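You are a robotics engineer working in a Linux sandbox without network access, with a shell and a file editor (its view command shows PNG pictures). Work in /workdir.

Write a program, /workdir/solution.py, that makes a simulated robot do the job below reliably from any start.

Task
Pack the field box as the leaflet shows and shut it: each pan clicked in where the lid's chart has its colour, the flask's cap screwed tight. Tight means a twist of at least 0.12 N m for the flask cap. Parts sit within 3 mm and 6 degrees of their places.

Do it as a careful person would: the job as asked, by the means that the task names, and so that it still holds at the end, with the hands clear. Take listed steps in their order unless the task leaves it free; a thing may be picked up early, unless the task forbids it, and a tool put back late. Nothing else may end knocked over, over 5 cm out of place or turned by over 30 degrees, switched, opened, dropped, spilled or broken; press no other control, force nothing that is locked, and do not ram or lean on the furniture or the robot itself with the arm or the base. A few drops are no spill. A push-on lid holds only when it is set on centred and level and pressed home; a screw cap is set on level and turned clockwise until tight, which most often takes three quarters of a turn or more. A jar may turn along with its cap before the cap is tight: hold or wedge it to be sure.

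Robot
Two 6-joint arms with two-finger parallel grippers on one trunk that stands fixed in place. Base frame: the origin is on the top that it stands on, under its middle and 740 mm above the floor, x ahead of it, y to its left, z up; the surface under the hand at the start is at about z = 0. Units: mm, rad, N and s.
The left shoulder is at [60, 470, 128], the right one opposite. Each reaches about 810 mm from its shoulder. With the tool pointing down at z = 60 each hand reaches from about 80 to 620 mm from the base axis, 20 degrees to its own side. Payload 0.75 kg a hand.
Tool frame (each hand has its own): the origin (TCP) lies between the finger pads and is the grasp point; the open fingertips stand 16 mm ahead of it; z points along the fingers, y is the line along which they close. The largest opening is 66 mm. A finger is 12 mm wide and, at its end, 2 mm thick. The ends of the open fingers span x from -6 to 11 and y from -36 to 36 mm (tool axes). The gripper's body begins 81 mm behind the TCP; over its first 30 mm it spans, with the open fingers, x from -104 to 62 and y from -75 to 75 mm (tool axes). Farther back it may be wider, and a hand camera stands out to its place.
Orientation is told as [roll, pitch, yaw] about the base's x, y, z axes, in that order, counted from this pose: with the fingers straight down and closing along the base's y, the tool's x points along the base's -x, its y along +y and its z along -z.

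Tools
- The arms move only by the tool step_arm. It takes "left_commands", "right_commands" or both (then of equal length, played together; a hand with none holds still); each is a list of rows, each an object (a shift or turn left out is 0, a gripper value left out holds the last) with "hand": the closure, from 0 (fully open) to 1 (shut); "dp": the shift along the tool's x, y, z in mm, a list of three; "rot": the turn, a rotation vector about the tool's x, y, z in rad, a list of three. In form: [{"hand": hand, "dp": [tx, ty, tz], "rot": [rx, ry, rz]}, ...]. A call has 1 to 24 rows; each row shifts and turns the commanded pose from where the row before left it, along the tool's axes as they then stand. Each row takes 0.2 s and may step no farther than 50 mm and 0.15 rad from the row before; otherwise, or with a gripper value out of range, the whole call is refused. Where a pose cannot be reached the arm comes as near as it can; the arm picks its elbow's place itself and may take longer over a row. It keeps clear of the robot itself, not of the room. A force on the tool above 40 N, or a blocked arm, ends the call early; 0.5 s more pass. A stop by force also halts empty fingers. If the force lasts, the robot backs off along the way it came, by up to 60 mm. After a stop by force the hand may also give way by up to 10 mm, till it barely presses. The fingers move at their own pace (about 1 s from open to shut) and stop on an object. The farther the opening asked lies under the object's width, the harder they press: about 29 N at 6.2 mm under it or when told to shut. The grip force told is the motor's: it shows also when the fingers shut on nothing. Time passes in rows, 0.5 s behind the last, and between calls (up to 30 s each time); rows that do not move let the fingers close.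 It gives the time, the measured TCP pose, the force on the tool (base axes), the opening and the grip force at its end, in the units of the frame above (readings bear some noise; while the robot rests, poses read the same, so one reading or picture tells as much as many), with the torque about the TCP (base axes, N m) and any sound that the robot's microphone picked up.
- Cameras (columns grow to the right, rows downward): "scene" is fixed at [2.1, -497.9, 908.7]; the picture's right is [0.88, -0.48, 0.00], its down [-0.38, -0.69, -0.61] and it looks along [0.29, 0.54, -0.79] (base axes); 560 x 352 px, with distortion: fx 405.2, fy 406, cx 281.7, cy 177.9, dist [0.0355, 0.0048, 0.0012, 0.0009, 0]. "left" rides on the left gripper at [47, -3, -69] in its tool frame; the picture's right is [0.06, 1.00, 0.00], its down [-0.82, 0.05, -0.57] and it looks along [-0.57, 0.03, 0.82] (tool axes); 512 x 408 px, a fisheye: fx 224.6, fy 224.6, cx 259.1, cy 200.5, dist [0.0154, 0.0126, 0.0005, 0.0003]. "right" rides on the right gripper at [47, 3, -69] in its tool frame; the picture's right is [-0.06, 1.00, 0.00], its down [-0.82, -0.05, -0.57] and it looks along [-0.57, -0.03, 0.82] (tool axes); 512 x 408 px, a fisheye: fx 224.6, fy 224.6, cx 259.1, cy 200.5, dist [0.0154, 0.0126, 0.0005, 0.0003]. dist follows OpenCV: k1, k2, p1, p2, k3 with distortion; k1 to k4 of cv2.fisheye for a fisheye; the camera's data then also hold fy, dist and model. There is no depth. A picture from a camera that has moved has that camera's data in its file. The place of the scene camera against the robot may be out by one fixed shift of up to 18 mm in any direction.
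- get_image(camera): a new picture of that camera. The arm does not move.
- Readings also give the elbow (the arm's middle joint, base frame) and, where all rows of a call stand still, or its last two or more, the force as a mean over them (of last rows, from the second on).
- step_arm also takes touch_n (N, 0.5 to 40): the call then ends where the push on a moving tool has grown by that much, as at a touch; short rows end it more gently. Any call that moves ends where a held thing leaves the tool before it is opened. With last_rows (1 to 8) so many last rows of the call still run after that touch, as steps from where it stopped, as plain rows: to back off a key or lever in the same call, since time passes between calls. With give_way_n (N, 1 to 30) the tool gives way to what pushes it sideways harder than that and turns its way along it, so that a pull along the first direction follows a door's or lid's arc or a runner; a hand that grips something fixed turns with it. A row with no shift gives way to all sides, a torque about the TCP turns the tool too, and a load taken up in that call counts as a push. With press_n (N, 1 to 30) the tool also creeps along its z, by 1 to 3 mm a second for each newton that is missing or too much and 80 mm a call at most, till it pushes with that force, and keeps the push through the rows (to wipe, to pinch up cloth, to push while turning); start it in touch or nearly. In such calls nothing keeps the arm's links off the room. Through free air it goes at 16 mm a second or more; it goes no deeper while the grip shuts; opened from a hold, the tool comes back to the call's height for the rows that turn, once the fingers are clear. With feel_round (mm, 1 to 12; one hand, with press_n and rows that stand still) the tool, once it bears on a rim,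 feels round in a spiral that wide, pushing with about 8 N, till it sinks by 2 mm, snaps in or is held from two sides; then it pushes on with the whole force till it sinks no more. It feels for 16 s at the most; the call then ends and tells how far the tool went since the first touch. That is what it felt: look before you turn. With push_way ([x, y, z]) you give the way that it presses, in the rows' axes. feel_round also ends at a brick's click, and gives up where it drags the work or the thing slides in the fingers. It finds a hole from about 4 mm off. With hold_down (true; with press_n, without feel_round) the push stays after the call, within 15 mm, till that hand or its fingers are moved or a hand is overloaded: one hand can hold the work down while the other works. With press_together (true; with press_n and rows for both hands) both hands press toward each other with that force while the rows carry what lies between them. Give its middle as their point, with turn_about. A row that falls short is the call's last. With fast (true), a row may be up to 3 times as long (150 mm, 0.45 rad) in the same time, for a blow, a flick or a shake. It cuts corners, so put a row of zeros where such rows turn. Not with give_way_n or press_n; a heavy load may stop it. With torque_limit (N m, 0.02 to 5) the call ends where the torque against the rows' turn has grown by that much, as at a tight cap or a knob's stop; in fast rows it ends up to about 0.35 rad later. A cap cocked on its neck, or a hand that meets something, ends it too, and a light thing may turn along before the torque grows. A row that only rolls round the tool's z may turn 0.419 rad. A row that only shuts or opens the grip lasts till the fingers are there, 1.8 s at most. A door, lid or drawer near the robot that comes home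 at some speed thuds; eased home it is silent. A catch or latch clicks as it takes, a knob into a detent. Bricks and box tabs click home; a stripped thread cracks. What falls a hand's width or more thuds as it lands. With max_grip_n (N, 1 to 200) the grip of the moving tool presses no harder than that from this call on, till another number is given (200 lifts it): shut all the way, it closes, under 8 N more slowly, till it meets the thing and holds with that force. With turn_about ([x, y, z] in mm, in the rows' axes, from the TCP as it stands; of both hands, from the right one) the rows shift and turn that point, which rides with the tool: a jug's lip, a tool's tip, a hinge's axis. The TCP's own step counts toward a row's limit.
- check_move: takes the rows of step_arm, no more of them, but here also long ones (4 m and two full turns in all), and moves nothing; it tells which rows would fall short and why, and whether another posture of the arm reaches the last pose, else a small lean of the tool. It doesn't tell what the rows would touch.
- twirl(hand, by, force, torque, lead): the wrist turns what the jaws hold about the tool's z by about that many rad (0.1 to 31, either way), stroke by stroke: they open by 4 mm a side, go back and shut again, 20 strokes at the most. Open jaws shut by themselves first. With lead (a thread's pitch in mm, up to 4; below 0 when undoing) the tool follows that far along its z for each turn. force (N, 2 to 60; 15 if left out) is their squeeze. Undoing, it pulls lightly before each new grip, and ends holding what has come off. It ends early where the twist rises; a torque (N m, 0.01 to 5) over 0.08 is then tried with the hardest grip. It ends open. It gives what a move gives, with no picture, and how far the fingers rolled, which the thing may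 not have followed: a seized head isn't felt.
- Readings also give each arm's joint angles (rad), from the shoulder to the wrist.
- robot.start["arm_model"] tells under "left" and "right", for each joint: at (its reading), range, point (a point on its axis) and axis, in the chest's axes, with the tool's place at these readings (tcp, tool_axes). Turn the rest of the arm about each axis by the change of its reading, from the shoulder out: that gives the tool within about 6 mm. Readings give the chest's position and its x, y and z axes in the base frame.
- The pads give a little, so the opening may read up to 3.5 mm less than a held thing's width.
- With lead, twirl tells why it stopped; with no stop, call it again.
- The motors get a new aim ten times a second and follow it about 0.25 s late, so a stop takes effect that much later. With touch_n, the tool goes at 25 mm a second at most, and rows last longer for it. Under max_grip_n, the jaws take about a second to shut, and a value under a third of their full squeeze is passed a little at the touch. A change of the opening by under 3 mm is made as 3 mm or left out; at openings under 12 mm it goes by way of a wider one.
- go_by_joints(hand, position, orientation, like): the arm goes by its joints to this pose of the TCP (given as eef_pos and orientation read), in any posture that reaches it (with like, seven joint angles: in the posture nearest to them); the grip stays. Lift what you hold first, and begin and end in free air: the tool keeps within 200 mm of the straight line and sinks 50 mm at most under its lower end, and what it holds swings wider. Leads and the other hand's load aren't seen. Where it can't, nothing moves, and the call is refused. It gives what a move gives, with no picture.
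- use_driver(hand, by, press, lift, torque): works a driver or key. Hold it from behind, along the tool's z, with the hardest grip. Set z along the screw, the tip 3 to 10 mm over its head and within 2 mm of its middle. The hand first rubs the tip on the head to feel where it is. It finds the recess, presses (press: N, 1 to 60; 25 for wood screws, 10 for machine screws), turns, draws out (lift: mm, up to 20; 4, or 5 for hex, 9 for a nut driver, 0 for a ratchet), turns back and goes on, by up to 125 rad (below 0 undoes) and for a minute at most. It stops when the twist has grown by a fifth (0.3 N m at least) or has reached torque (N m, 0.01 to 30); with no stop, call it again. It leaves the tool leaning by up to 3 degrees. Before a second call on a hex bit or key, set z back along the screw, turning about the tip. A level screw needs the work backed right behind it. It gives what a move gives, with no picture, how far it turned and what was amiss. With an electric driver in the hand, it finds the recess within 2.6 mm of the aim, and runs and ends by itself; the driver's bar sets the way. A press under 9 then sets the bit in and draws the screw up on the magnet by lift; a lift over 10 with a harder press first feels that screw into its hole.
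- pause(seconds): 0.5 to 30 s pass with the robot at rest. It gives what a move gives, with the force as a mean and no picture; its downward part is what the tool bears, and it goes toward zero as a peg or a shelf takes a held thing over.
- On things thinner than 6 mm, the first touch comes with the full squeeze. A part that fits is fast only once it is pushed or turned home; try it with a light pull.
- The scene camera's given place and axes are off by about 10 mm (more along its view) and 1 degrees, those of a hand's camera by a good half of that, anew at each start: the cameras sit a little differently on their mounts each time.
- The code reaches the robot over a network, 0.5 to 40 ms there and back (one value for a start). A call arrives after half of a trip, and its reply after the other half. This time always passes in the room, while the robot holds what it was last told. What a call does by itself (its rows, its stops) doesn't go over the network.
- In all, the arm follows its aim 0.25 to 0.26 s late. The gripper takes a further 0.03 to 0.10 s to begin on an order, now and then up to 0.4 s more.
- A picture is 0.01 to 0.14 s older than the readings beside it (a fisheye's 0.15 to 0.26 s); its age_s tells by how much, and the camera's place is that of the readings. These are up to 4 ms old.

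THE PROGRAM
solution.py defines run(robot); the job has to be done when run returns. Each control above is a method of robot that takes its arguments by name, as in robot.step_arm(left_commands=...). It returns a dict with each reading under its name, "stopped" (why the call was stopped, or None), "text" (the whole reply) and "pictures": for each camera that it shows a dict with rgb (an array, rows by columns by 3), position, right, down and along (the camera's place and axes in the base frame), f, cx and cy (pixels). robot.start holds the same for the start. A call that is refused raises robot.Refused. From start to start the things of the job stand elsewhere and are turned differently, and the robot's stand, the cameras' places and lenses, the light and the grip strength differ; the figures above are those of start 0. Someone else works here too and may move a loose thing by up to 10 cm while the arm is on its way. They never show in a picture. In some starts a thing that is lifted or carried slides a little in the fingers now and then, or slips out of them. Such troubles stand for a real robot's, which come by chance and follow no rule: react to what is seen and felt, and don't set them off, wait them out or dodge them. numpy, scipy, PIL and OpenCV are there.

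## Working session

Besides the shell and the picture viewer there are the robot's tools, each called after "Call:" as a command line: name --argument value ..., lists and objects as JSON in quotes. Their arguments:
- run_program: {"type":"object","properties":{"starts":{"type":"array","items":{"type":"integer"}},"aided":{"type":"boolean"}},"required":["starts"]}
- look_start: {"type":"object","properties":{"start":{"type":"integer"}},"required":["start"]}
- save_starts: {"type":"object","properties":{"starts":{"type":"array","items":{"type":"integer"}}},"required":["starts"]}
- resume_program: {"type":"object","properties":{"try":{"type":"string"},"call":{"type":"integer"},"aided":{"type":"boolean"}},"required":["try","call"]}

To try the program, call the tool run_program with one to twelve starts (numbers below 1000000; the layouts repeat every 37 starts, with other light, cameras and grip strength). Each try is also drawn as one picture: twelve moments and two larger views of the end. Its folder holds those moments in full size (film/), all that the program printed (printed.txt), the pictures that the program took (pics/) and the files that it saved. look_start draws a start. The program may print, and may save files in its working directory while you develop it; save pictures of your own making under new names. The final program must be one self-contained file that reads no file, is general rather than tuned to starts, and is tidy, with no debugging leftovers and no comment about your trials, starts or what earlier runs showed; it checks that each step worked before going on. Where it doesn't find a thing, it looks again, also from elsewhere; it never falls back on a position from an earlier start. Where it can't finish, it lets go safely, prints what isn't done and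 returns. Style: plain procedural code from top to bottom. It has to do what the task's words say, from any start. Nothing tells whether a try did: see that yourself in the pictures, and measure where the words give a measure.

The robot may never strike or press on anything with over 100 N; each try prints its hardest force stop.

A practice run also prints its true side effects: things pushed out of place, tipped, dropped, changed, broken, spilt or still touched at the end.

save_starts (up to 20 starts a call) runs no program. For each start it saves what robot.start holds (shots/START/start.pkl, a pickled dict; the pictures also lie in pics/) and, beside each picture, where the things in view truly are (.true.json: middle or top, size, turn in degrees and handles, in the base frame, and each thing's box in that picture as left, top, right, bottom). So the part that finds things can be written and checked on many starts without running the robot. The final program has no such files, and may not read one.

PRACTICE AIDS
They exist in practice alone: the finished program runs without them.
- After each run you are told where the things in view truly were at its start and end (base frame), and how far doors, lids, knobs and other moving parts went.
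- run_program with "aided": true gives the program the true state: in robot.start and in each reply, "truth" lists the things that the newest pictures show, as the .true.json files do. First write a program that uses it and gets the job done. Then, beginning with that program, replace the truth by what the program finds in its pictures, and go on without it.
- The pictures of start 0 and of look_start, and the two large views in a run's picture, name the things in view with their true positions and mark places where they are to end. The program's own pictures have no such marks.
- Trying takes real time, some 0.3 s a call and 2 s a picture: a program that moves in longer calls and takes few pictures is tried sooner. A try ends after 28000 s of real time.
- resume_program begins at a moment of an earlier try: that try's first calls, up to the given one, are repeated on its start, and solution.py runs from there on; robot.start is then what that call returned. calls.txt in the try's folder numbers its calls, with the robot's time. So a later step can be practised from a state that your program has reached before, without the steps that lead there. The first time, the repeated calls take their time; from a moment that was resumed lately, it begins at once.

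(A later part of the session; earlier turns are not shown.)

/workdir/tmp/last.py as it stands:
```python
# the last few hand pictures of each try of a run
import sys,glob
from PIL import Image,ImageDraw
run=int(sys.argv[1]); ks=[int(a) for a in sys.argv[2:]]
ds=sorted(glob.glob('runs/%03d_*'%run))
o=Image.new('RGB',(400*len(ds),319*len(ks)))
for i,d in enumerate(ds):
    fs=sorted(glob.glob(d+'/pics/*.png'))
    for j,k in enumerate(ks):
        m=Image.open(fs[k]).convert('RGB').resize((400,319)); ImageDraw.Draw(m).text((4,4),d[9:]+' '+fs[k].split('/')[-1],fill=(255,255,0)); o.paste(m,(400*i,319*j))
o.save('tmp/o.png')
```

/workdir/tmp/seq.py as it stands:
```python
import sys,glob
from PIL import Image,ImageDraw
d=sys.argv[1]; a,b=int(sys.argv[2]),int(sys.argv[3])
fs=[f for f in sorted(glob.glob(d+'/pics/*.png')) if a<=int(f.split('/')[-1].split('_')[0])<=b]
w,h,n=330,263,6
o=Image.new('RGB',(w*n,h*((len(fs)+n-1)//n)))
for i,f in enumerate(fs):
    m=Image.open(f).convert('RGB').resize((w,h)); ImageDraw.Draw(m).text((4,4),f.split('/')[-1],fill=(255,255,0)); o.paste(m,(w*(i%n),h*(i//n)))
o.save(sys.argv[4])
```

```bash
cd /workdir && cat > ends/050.txt <<'E'
61: field box middle [267.0, 16.0, 16.0], turned -91.0 degrees; white gouache tube middle [292.0, -39.0, 13.0], turned -91.0 degrees; water flask middle [307.0, -88.0, 19.0], turned -92.0 degrees; pocket sponge middle [254.0, -87.0, 16.0], turned -92.0 degrees; pink eraser middle [212.0, -67.0, 13.0], turned -91.0 degrees; pocket brush middle [216.0, 63.0, 15.0], turned -91.0 degrees; mixing insert middle [282.0, 62.0, 24.0], turned -91.0 degrees; lemon pan middle [308.0, 116.0, 12.0], turned -91.0 degrees; tangerine pan middle [308.0, 89.0, 12.0], turned -90.0 degrees; vermilion pan middle [308.0, 62.0, 12.0], turned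 89.0 degrees; opera pan middle [307.0, 35.0, 12.0], turned -91.0 degrees; mauve pan middle [307.0, 8.0, 12.0], turned -91.0 degrees; azure pan middle [258.0, 117.0, 12.0], turned -91.0 degrees; lagoon pan middle [258.0, 90.0, 12.0], turned -91.0 degrees; leaf green pan middle [258.0, 63.0, 12.0], turned -91.0 degrees; earth brown pan middle [257.0, 36.0, 12.0], turned -91.0 degrees
44: field box middle [228.0, 56.0, 16.0], turned 170.0 degrees; white gouache tube middle [169.0, 39.0, 13.0], turned 170.0 degrees; water flask middle [119.0, 33.0, 19.0], turned -11.0 degrees; pocket sponge middle [129.0, 87.0, 16.0], turned -9.0 degrees; pink eraser middle [154.0, 123.0, 13.0], turned -10.0 degrees; pocket brush middle [280.0, 100.0, 15.0], turned 170.0 degrees; mixing insert middle [271.0, 33.0, 24.0], turned -10.0 degrees; lemon pan middle [320.0, 0.0, 12.0], turned -10.0 degrees; tangerine pan middle [293.0, 4.0, 12.0], turned 170.0 degrees; vermilion pan middle [267.0, 9.0, 12.0], turned 170.0 degrees; opera pan middle [240.0, 14.0, 12.0], turned 170.0 degrees; mauve pan middle [214.0, 18.0, 12.0], turned 170.0 degrees; azure pan middle [328.0, 49.0, 12.0], turned -10.0 degrees; lagoon pan middle [302.0, 54.0, 12.0], turned 171.0 degrees; leaf green pan middle [275.0, 58.0, 12.0], turned 170.0 degrees; earth brown pan middle [249.0, 63.0, 12.0], turned 170.0 degrees
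62: field box middle [298.0, 94.0, 16.0], turned 6.0 degrees; white gouache tube middle [351.0, 128.0, 13.0], turned 6.0 degrees; water flask middle [397.0, 147.0, 19.0], turned -85.0 degrees; pocket sponge middle [402.0, 93.0, 16.0], turned -174.0 degrees; pink eraser middle [389.0, 49.0, 13.0], turned 7.0 degrees; pocket brush middle [258.0, 38.0, 15.0], turned 6.0 degrees; mixing insert middle [251.0, 105.0, 24.0], turned 6.0 degrees; lemon pan middle [194.0, 123.0, 12.0], turned -174.0 degrees; tangerine pan middle [221.0, 126.0, 12.0], turned -174.0 degrees; vermilion pan middle [248.0, 129.0, 12.0], turned 6.0 degrees; opera pan middle [275.0, 132.0, 12.0], turned -174.0 degrees; mauve pan middle [302.0, 135.0, 12.0], turned -174.0 degrees; azure pan middle [200.0, 74.0, 12.0], turned -174.0 degrees; lagoon pan middle [226.0, 77.0, 12.0], turned -174.0 degrees; leaf green pan middle [253.0, 80.0, 12.0], turned -174.0 degrees; earth brown pan middle [280.0, 82.0, 12.0], turned -174.0 degrees
66: field box middle [308.0, 98.0, 16.0], turned 167.0 degrees; white gouache tube middle [247.0, 85.0, 13.0], turned 166.0 degrees; water flask middle [197.0, 82.0, 19.0], turned 75.0 degrees; pocket sponge middle [210.0, 134.0, 16.0], turned -13.0 degrees; pink eraser middle [238.0, 172.0, 13.0], turned -13.0 degrees; pocket brush middle [364.0, 138.0, 15.0], turned 167.0 degrees; mixing insert middle [350.0, 73.0, 24.0], turned 166.0 degrees; lemon pan middle [396.0, 36.0, 12.0], turned 167.0 degrees; tangerine pan middle [370.0, 43.0, 12.0], turned 166.0 degrees; vermilion pan middle [343.0, 49.0, 12.0], turned 167.0 degrees; opera pan middle [317.0, 55.0, 12.0], turned 166.0 degrees; mauve pan middle [291.0, 61.0, 12.0], turned 166.0 degrees; lagoon pan middle [381.0, 91.0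, 12.0], turned 166.0 degrees; leaf green pan middle [355.0, 97.0, 12.0], turned 167.0 degrees; earth brown pan middle [329.0, 104.0, 12.0], turned 167.0 degrees; black pan middle [303.0, 110.0, 12.0], turned 166.0 degrees
67: field box middle [267.0, 31.0, 16.0], turned 19.0 degrees; white gouache tube middle [312.0, 76.0, 13.0], turned 19.0 degrees; water flask middle [352.0, 105.0, 19.0], turned -72.0 degrees; pocket sponge middle [369.0, 53.0, 16.0], turned 19.0 degrees; pink eraser middle [365.0, 9.0, 13.0], turned -161.0 degrees; pocket brush middle [242.0, -33.0, 16.0], turned 19.0 degrees; mixing insert middle [219.0, 30.0, 24.0], turned 20.0 degrees; lemon pan middle [160.0, 36.0, 12.0], turned 19.0 degrees; tangerine pan middle [185.0, 45.0, 12.0], turned -161.0 degrees; vermilion pan middle [211.0, 54.0, 12.0], turned -161.0 degrees; opera pan middle [236.0, 63.0, 12.0], turned -161.0 degrees; mauve pan middle [262.0, 72.0, 12.0], turned -161.0 degrees; azure pan middle [176.0, -11.0, 12.0], turned -161.0 degrees; lagoon pan middle [202.0, -2.0, 12.0], turned -161.0 degrees; leaf green pan middle [227.0, 7.0, 12.0], turned -160.0 degrees; earth brown pan middle [253.0, 16.0, 12.0], turned -161.0 degrees
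E
python3 tmp/chk.py ends/050.txt; python3 tmp/last.py 50 -13 -2 -1
```

```text
61 15 worst shift 1.6 (white gouache tube), worst turn -1.3 (water flask) z [13, 19, 16, 13, 15, 24, 12, 12, 12, 12, 12, 12, 12, 12, 12]
44 15 worst shift 2.3 (pocket sponge), worst turn -1.4 (water flask) z [13, 19, 16, 13, 15, 24, 12, 12, 12, 12, 12, 12, 12, 12, 12]
62 15 worst shift 1.8 (white gouache tube), worst turn 1.1 (pink eraser) z [13, 19, 16, 13, 15, 24, 12, 12, 12, 12, 12, 12, 12, 12, 12]
66 15 worst shift 1.6 (pink eraser), worst turn -1.7 (water flask) z [13, 19, 16, 13, 15, 24, 12, 12, 12, 12, 12, 12, 12, 12, 12]
67 15 worst shift 1.8 (pink eraser), worst turn 1.1 (mixing insert) z [13, 19, 16, 13, 16, 24, 12, 12, 12, 12, 12, 12, 12, 12, 12]
```

View /workdir/tmp/o.png

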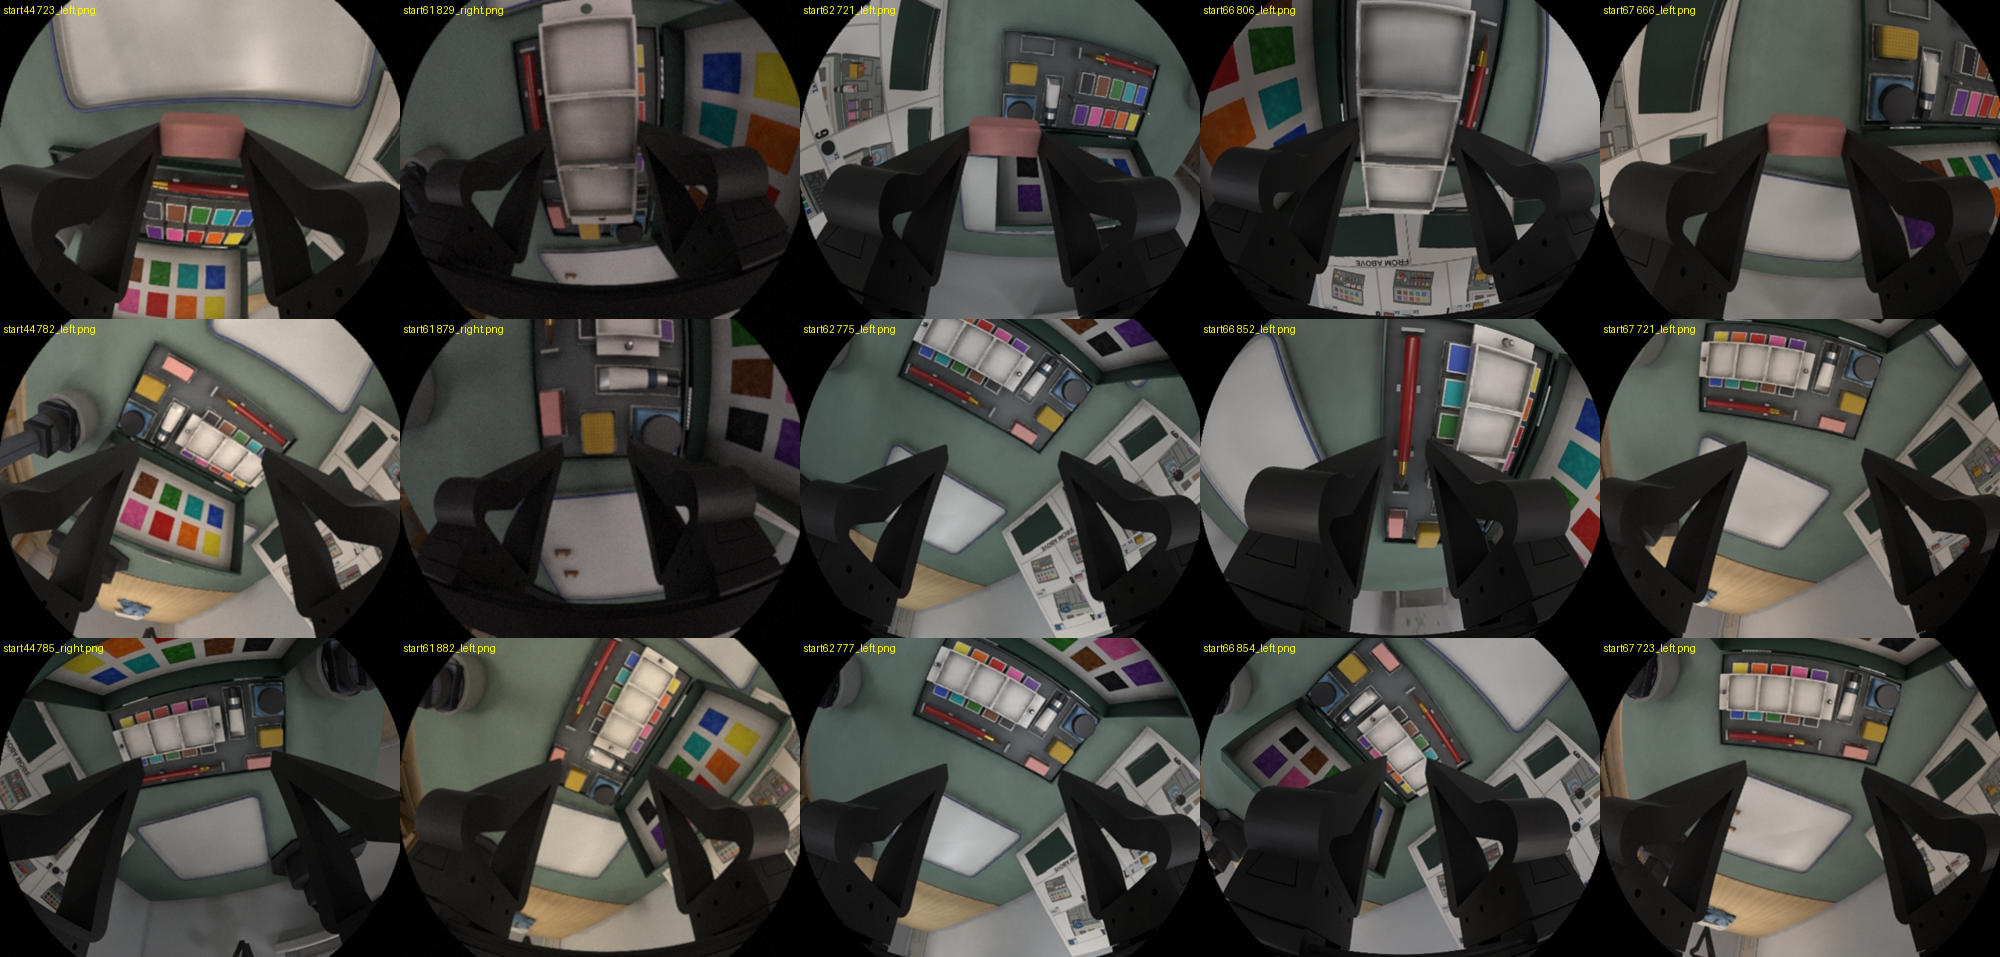

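```bash
cd /workdir && python3 tmp/seq.py runs/050_start61 825 882 tmp/o1.png; python3 tmp/seq.py runs/050_start66 750 854 tmp/o2.png; grep -n "def check_seat" -A32 src/f_handle.py src/e_survey.py | grep -v '#dev$' | cut -d- -f3- ; grep -n "def put_in" -A45 src/f_handle.py | grep -v '#dev$' | cut -d- -f2-
```

```text
src/f_handle.py:260:def check_seat(name, view, box, tolerance):
    """Whether a part is in its place, by this picture or a second one. If it is not, it counts as loose again."""
    seated = sits(name, view, box, tolerance)
    if seated is None:
        hand = nearest_hand(place_of(name)[:2, 3])
        set_fingers(hand, OPEN_WIDTH)
        seated = sits(name, *view_box(hand, *W["boxed"][name][:2, 3] * [1, 0.5] - [0, 25]), 3.0)
    if not seated:
        W["loose"][name] = box_pose() @ W["boxed"].pop(name)
        W["fallen"].add(name)
    return bool(seated)


def put_in(hand):
    """Sets the held part into its seat, lets go and backs off. Returns whether it sits there."""
    name, since = W[hand]["held"][0], len(W["sounds"])
    seat = bring(hand)
    set_down(hand, seat)
    T = let_go(hand)
    W["loose"][name] = box_pose() @ seat
    W["wrong"].pop(name, None)
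    if name in PANS and not snapped(since):
        push_pan(hand, name, T)
    back_off(hand, max(6, T[2, 3] + PARTS[name]["hold"] + rise_of(name) - tips(hand)[2, 3]), round_part(name))
    set_fingers(hand, W[hand]["across"] + 12)
    if name in PANS and not snapped(since):
        raise Trouble("the %s did not click in" % name)
    del W["loose"][name]
    W["boxed"][name] = seat
    view = look(hand)
    box = find_box(view)
    if box is None:
        view, box = view_box(hand, seat[0, 3], min(seat[1, 3], -20))
273:def put_in(hand):
    """Sets the held part into its seat, lets go and backs off. Returns whether it sits there."""
    name, since = W[hand]["held"][0], len(W["sounds"])
    seat = bring(hand)
    set_down(hand, seat)
    T = let_go(hand)
    W["loose"][name] = box_pose() @ seat
    W["wrong"].pop(name, None)
    if name in PANS and not snapped(since):
        push_pan(hand, name, T)
    back_off(hand, max(6, T[2, 3] + PARTS[name]["hold"] + rise_of(name) - tips(hand)[2, 3]), round_part(name))
    set_fingers(hand, W[hand]["across"] + 12)
    if name in PANS and not snapped(since):
        raise Trouble("the %s did not click in" % name)
    del W["loose"][name]
    W["boxed"][name] = seat
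    view = look(hand)
    box = find_box(view)
    if box is None:
        view, box = view_box(hand, seat[0, 3], min(seat[1, 3], -20))
    return name in PANS or check_seat(name, view, box, 2.5)
```

View /workdir/tmp/o1.png

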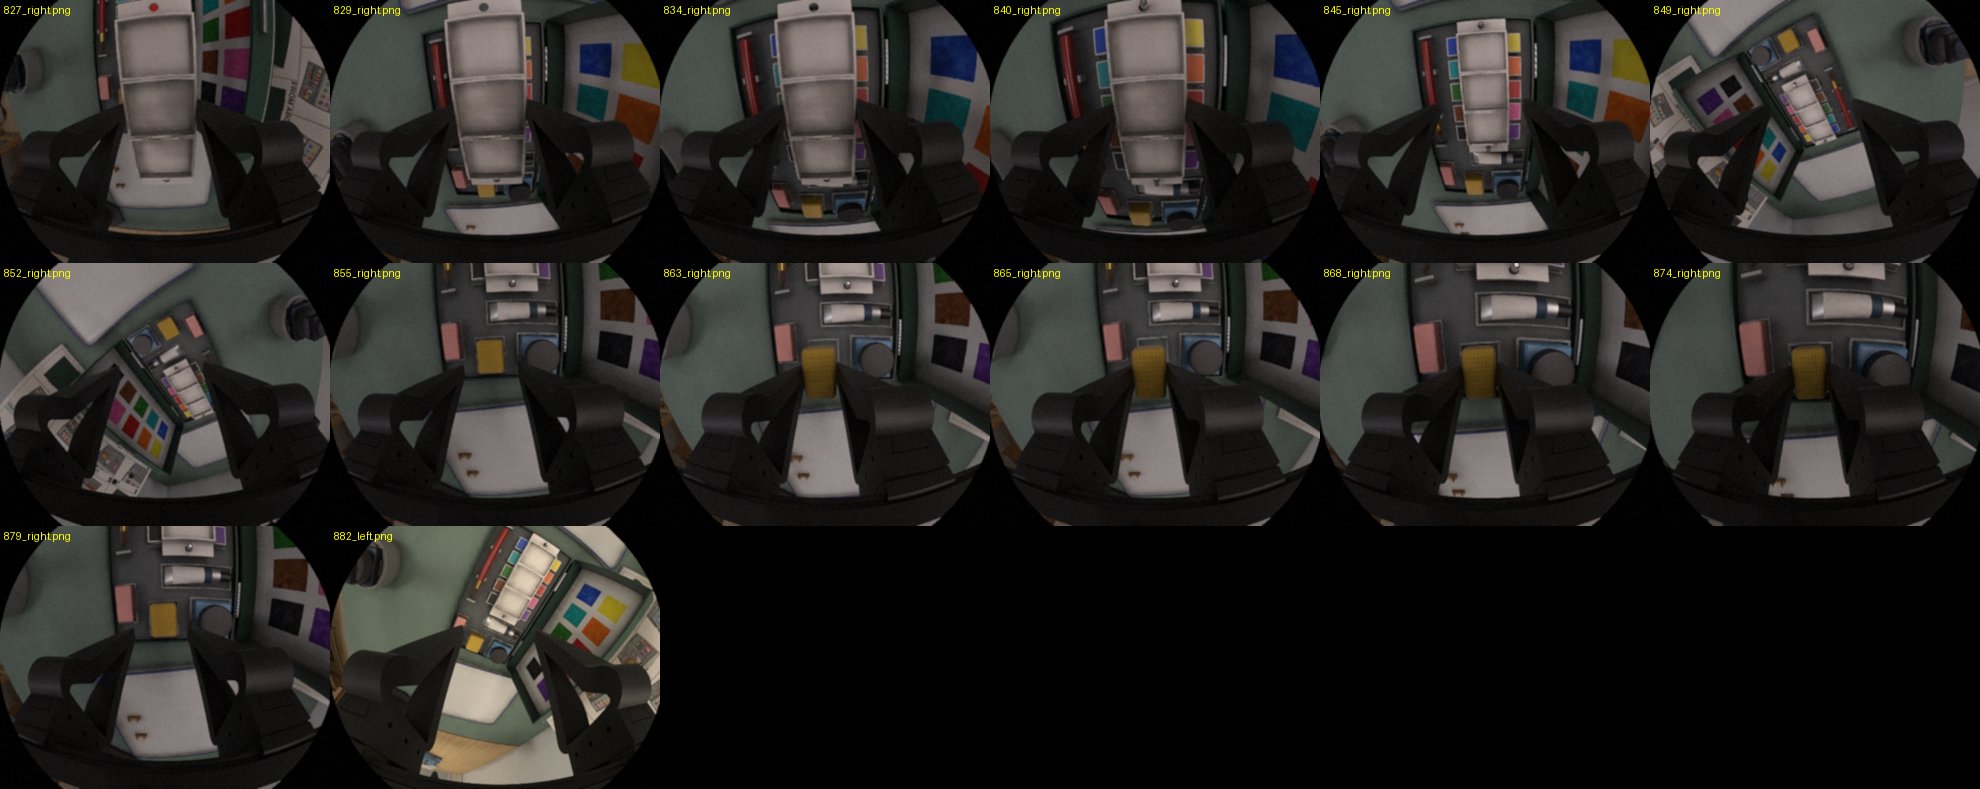

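View /workdir/tmp/o2.png

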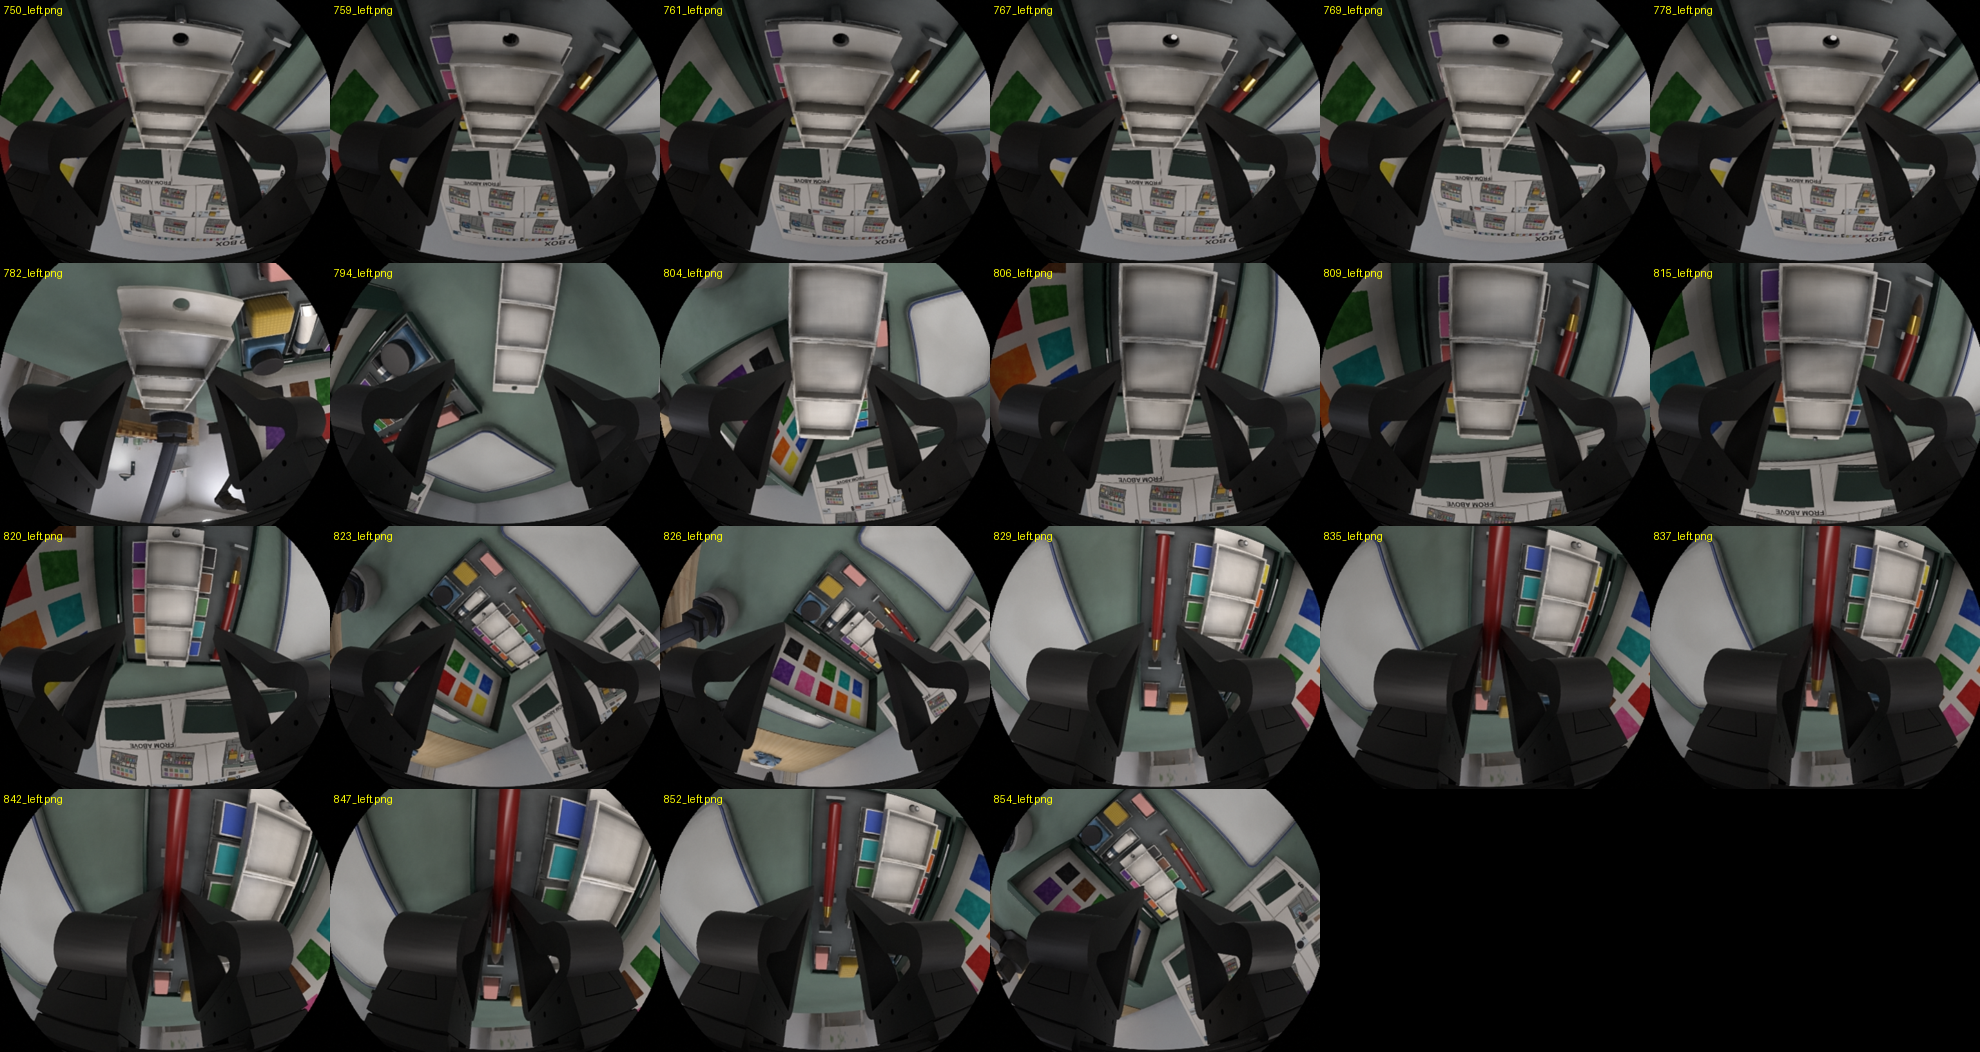

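```bash
cd /workdir && sed -n 1,135p src/f_handle.py; sed -n 236,272p src/f_handle.py; grep -n "def view_box" -A32 src/e_survey.py
```

```text
# ------------------------------------------------------- taking and putting

def look_for(view, name):
    """Looks for a part in a picture from close above it, and notes its pose. Returns whether it is seen."""
    T, part = place_of(name), PARTS[name]
    for reach, least in ((35, 0.6), (130, 0.75)):
        plan = map_of(view, T[:3, 3], reach + part["size"][0] / 2, T[2, 3] + part["level"])
        quality, found = find_part(view, plan, name, [(*T[:2, 3], yaw_of(T))])
        note("seen", name, quality, None if found is None else (found[:3, 3] - T[:3, 3], tilt_of(found) * 57.3), truth(name))  #dev
        if found is not None and quality + 0.1 * (norm((found - T)[:2, 3]) < 6) > least:
            W["loose"][name] = same_way_round(name, found, T)
            return True
    return False


def close_in(hand, name, G):
    """Measures a part's pose anew from the hand that is to take it, once more if a finger hides it."""
    T, view = place_of(name), look(hand)
    if look_for(view, name):
        return
    if in_sight(view, camera_in(view), apply(T, part_points(name))).mean() < 0.7:
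        move_to(hand, raised(T @ G, rise_of(name) + 3))
        if look_for(look(hand), name):
            return
    W["wrong"].setdefault(name, []).append(T[:2, 3])
    mark_missing(name, T[:3, 3])
    raise Trouble("the %s is not where it was" % name)


def grasp(hand, name, grip):
    """Takes a part and lifts it clear. Returns False if it has to be planned for anew."""
    start, span, across = grip["start"], grip["span"], grip["across"]
    call_on(hand)
    set_fingers(hand, span + 12, max_grip_n=PARTS[name]["squeeze"])
    travel(hand, way_in(hand, name, place_of(name), start, span + 9, round_part(name))[1])
    expected = place_of(name)
    close_in(hand, name, start)
    T = place_of(name)
    gate = way_in(hand, name, T, start, span + 9, round_part(name))[1]
    above = raised(T @ start, rise_of(name))
    if (gate is None or norm((T - expected)[:2, 3]) > 15 or norm(miss_of(tips(hand), above, (0, 0, 0))[3:]) > 0.4
            or min(norm((P - tips(hand))[:3, 3]) for P in (gate, above)) > 45):
        return False
    settle(hand, above, 1.5)
    settle(hand, T @ start, 1.5, tries=2, headroom=0)
    if norm((tips(hand) - T @ start)[:3, 3]) > 4.5:
        raise Trouble("the fingers did not get round the %s" % name)
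    set_fingers(hand, 0)
    note("closed", opening_of(hand), W["reply"][hand + "_gripper_force"])  #dev
    under, over = PARTS[name].get("gauge", (5, 1.5))
    if not across - under < opening_of(hand) < (across + span) / 2 + over:
        set_fingers(hand, span + 12)
        mark_missing(name, T[:3, 3])
        raise Trouble("the fingers did not close on the %s as they should" % name)
    H = inv(grip["G"])
    H[2, 3] = (inv(tips(hand)) @ T @ start @ H)[2, 3]
    W[hand].update(held=(name, H), anchor=None, across=max(across, opening_of(hand)))
    del W["loose"][name]
    back_off(hand, rise_of(name), round_part(name))
    return True


def see_held(hand, view):
    """Measures how the held part sits in the fingers, where it may have slid.

    Each fit starts from the first one in this hold, or from the first since it slid far.
    """
    name, H = W[hand]["held"]
    anchor = H if W[hand]["anchor"] is None else W[hand]["anchor"]
    pitch = 0.005 if name in ("brush", "tube") else 0.03
    T, share = fit_part(view, name, tips_in(view) @ anchor, [3, 0.8, 1.5, 0.02, pitch, 0.03], (4, 2, 1), True, 0.1)
    if share < 0.6:
        for shift in ((0, 0, 0), (-7, 0, 0), (7, 0, 0), (0, 0, 6)):
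            start = tips_in(view) @ shifted(H, shift)
            other = fit_part(view, name, start, [6, 0.8, 5, 0.02, 0.25, 0.04], (6, 3, 1.5), True)
            if other[1] > share + 0.1:
                (T, share), W[hand]["anchor"] = other, None
    note("held", share, to_vector(inv(H) @ inv(tips_in(view)) @ T) * DEG)  #dev
    if share < 0.35:
        raise Trouble("the %s cannot be made out in the fingers" % name)
    W[hand]["held"] = (name, inv(tips_in(view)) @ T)
    if W[hand]["anchor"] is None:
        W[hand]["anchor"] = W[hand]["held"][1]


def let_go(hand):
    """Opens the fingers a little. Returns the pose of the part that they held."""
    H = W[hand]["held"][1]
    W[hand]["held"] = None
    set_fingers(hand, W[hand]["across"] + 5)
    return tips(hand) @ H


def go_to_spot(hand, spots):
    """Carries the held part to over the first of the spots that the hand gets to with ease, and returns that."""
    name, H = W[hand]["held"]
    solids, opening = round_part(name), W[hand]["across"] + 9
    ways, again = itertools.tee((*way_in(hand, name, spot, inv(H), opening, solids), spot) for spot in spots)
    for most in (1, np.inf):
        for cost, gate, spot in ways if most == 1 else sorted(again, key=first):
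            path = path_to(hand, gate) if cost < most else None
            if path is not None:
                follow(hand, path)
                return spot
    raise Trouble("there is no room to lay the %s down" % name)


def lay_down(hand, spots):
    """Lays the held part down on one of the spots."""
    name, spot = W[hand]["held"][0], go_to_spot(hand, spots)
    with contextlib.suppress(Trouble):
        see_held(hand, look(hand))
    H = W[hand]["held"][1]
    settle(hand, raised(spot @ inv(H), 7), 3, H[:3, 3], 1)
    lower(hand, raised(spot @ inv(H), -2), H[:3, 3])
    relax(hand)
    T = let_go(hand)
    W["loose"][name] = flat(*T[:2, 3], yaw_of(T), spot[2, 3])
    W["wrong"].pop(name, None)
    back_off(hand, rise_of(name), round_part(name))


def box_shift(before):
    """How far any corner of the box has moved since it had this x, y and yaw."""
    change = W["state"][18:] - before
    return norm(change[:2]) + 150 * abs(wrap(change[2]))


def box_stayed(hand):
    """Looks whether the box is still where it was, if it is in sight, and finds it again if it is not."""
    view, before = look(hand), W["state"][18:]
    if count_of(box_features(view)) >= 45 and find_box(view) is None:
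        locate_box(hand)
    """Presses a pan that stands in its socket at T home with the shut fingertips."""
    top = pose(tips(hand)[:3, :3], apply(T, [0, 0, PARTS[name]["size"][2]])) @ pose(t=(-PAD_MIDDLE, 0, 0))
    move_to(hand, raised(top, 7), learn=0)
    settle(hand, raised(top, 5), 2, tries=4)
    set_fingers(hand, 0)
    if opening_of(hand) > 5:
        raise Trouble("the fingers did not shut over the %s" % name)
    settle(hand, raised(top, 4), 1.5, tries=2)
    lower(hand, raised(top, -4))
    press_home(hand, (PAD_MIDDLE, 0, 0), 38)


def sits(name, view, box, tolerance):
    """Whether a picture shows a packed part in its place, or None if it does not show that clearly."""
    seat = same_way_round(name, W["seats"][name], W["boxed"][name])
    T, share = fit_part(view, name, box @ seat, [2, 2, 1, 0.02, 0.02, 0.1], (4, 2, 1))
    miss = to_vector(inv(box @ seat) @ T)
    note("after", name, share, miss * DEG, truth(name))  #dev
    if share < (0.7 if name == "insert" else 0.4) or norm(miss[:2]) > tolerance or abs(miss[5]) > 0.03 * tolerance:
        return False if share > 0.8 else None
    W["boxed"][name] = seat @ flat(*miss[:2], miss[5])
    return True


def check_seat(name, view, box, tolerance):
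    """Whether a part is in its place, by this picture or a second one. If it is not, it counts as loose again."""
    seated = sits(name, view, box, tolerance)
    if seated is None:
        hand = nearest_hand(place_of(name)[:2, 3])
        set_fingers(hand, OPEN_WIDTH)
        seated = sits(name, *view_box(hand, *W["boxed"][name][:2, 3] * [1, 0.5] - [0, 25]), 3.0)
    if not seated:
        W["loose"][name] = box_pose() @ W["boxed"].pop(name)
        W["fallen"].add(name)
    return bool(seated)


100:def view_box(hand, u, v, turn=0.0):
101-    """Looks at the box from above a point of it. Returns the picture and the box's pose in it."""
102-    view = look_from(hand, *apply(box_pose(), [u, v, 0])[:2], 185, turn)
103-    box = find_box(view)
104-    return locate_box(hand) if box is None else (view, box)
105-
106-
107-def survey():
108-    """Finds the box, the trays and the parts. Reads the order of the pans from the lid's chart."""
109-    robot, views = W["robot"], {}
110-    for hand in HANDS:
111-        side = SIDE[hand]
112-        views[hand] = [look_from(hand, x, side * 310, turn=side * turn) for x, turn in ((200, 0.85), (360, 0.5))]
113-        find_mount(hand, [view_of(hand, robot.start["pictures"][hand], robot.start)] + views[hand])
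114-    locate_box("left")
115-    pictures = []
116-    for u, v, turn in ((-70, -40, 0.9), (70, -40, -0.9), (0, -70, 0), (-50, -70, -1.4), (50, -70, 1.4),
117-                       (0, -20, 1.4), (0, -20, -1.4), (0, -40, 2.5), (0, -40, -2.5)):
118-        view, box = view_box("left", u, v, turn)
119-        pictures.append((view, inv(camera_in(view)) @ box @ inv(box_pose()) @ lid_pose(W["lid"])))
120-        W["chart"] = read_chart(pictures)
121-        if W["chart"] and len(pictures) > 1:
122-            break
123-    else:
124-        raise Trouble("the lid's chart could not be read")
125-    W["seats"].update(zip(W["chart"], PAN_SOCKETS))
126-    for u in (70, -70):
127-        view_box("right", u, -30)
128-    W["trays"] = [T for score, T in (max(map(search_tray, views[hand]), key=first) for hand in HANDS) if score > 0.1]
129-    seen = {}
130-    for view in views["left"] + views["right"]:
131-        spot_parts(view, PARTS, seen)
132-    W["loose"] = {name: T for name, (_, T) in seen.items() if T is not None}
```

```bash
cd /workdir && cat dev.py; cat lg.sh; cat mk.sh; ls src; cat src/*dev* 2>/dev/null | head -80; ls runs/048_start26 | head -20
```

```text
import sys,pickle,glob,time,types
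for f in sorted(glob.glob('src/[a-h]_*.py')): exec(compile(open(f).read(),f,'exec'))
from sheet import sheet,plot
np.set_printoptions(precision=2,suppress=True,linewidth=200)
ld=lambda f:pickle.load(open(f,'rb'))
def lv(f):
    d=ld(f); v=view_of(d['hand'],d['pic'],d['r']); v['truth']=d.get('truth'); v['r']=d['r']; return v
def fresh(n):
    st=ld(f'shots/{n%37}/start.pkl'); W.clear()
    W.update(robot=types.SimpleNamespace(start=st),reply=st,state=np.zeros(21),spread=np.diag(np.r_[ARM_SPREAD,ARM_SPREAD,1,1,1]**2),left={"held":None,"shy":0},right={"held":None,"shy":0},lid=None,boxed={},loose={},trays=[],rests=None,hints={},wrong={},fallen=set(),failed={},sounds=[],chance=np.random.default_rng(0),seats={n:p["seat"] for n,p in PARTS.items()})
    return st
def draw(v,sets,k=2,gam=0.7):
    im=(255*(cv2.resize(v['rgb'],None,fx=k,fy=k,interpolation=cv2.INTER_CUBIC).clip(0,255)/255)**gam).astype(np.uint8)
    for i,P in enumerate(sets):
        for q in P: cv2.circle(im,tuple(int(a) for a in (q+.5)*k),globals().get("R",1),[(255,0,0),(0,255,0),(0,90,255),(255,255,0)][i%4],-1)
    return im
def note(*a): print(*a)
def lw(run,n,k=0):
    import glob as g
    dr=sorted(g.glob('runs/%03d_*'%run))[k]; d=ld(f'{dr}/V_{n}.pkl'); W.clear(); W.update(rests=None,hints={},wrong={},fallen=set(),chance=np.random.default_rng(0)); W.update(d["W"]); W['reply']=d['r']; [W[h].setdefault('shy',0) for h in HANDS]
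    v=view_of(d['hand'],d['pic'],d['r']); v['truth']=d.get('truth'); return v
def px(v,T,marks): return project(v['lens'],apply(inv(camera_in(v))@T,marks[:,:3]))
def save(ims,out='tmp/o.png'):
    from PIL import Image
    Image.fromarray(np.hstack(ims) if isinstance(ims,list) else ims).save(out)
DEG=[1,1,1,57.3,57.3,57.3]
def truth(name): return None
def tilt_of(T): return np.arccos(np.clip(abs(T[2, 2]), 0, 1))
# sh lg.sh RUN [from] [to] [full]
f=$(ls -d runs/$(printf %03d $1)_* | sed -n ${5:-1}p)/log.txt
if [ -z "$4" ]; then P='settle|  box|  lower|  press| look |path|  turn|held|chart|survey'; else P='^$'; fi
awk -v a=${2:-0} -v b=${3:-99999} '$1>=a && $1<=b' $f | grep -Ev "$P" | sed -e 's/array//g; s/np.float64//g; s/  */ /g' | cut -c1-190
cat src/[a-h]_*.py devlog.py "$@" > solution.py
a_math.py
a_parts.py
b_vision.py
c_plan.py
d_motion.py
e_survey.py
f_handle.py
g_close.py
h_job.py
V_0.pkl
V_1.pkl
V_10.pkl
V_100.pkl
V_101.pkl
V_102.pkl
V_103.pkl
V_104.pkl
V_105.pkl
V_106.pkl
V_107.pkl
V_108.pkl
V_109.pkl
V_11.pkl
V_110.pkl
V_111.pkl
V_112.pkl
V_113.pkl
V_114.pkl
V_115.pkl
```

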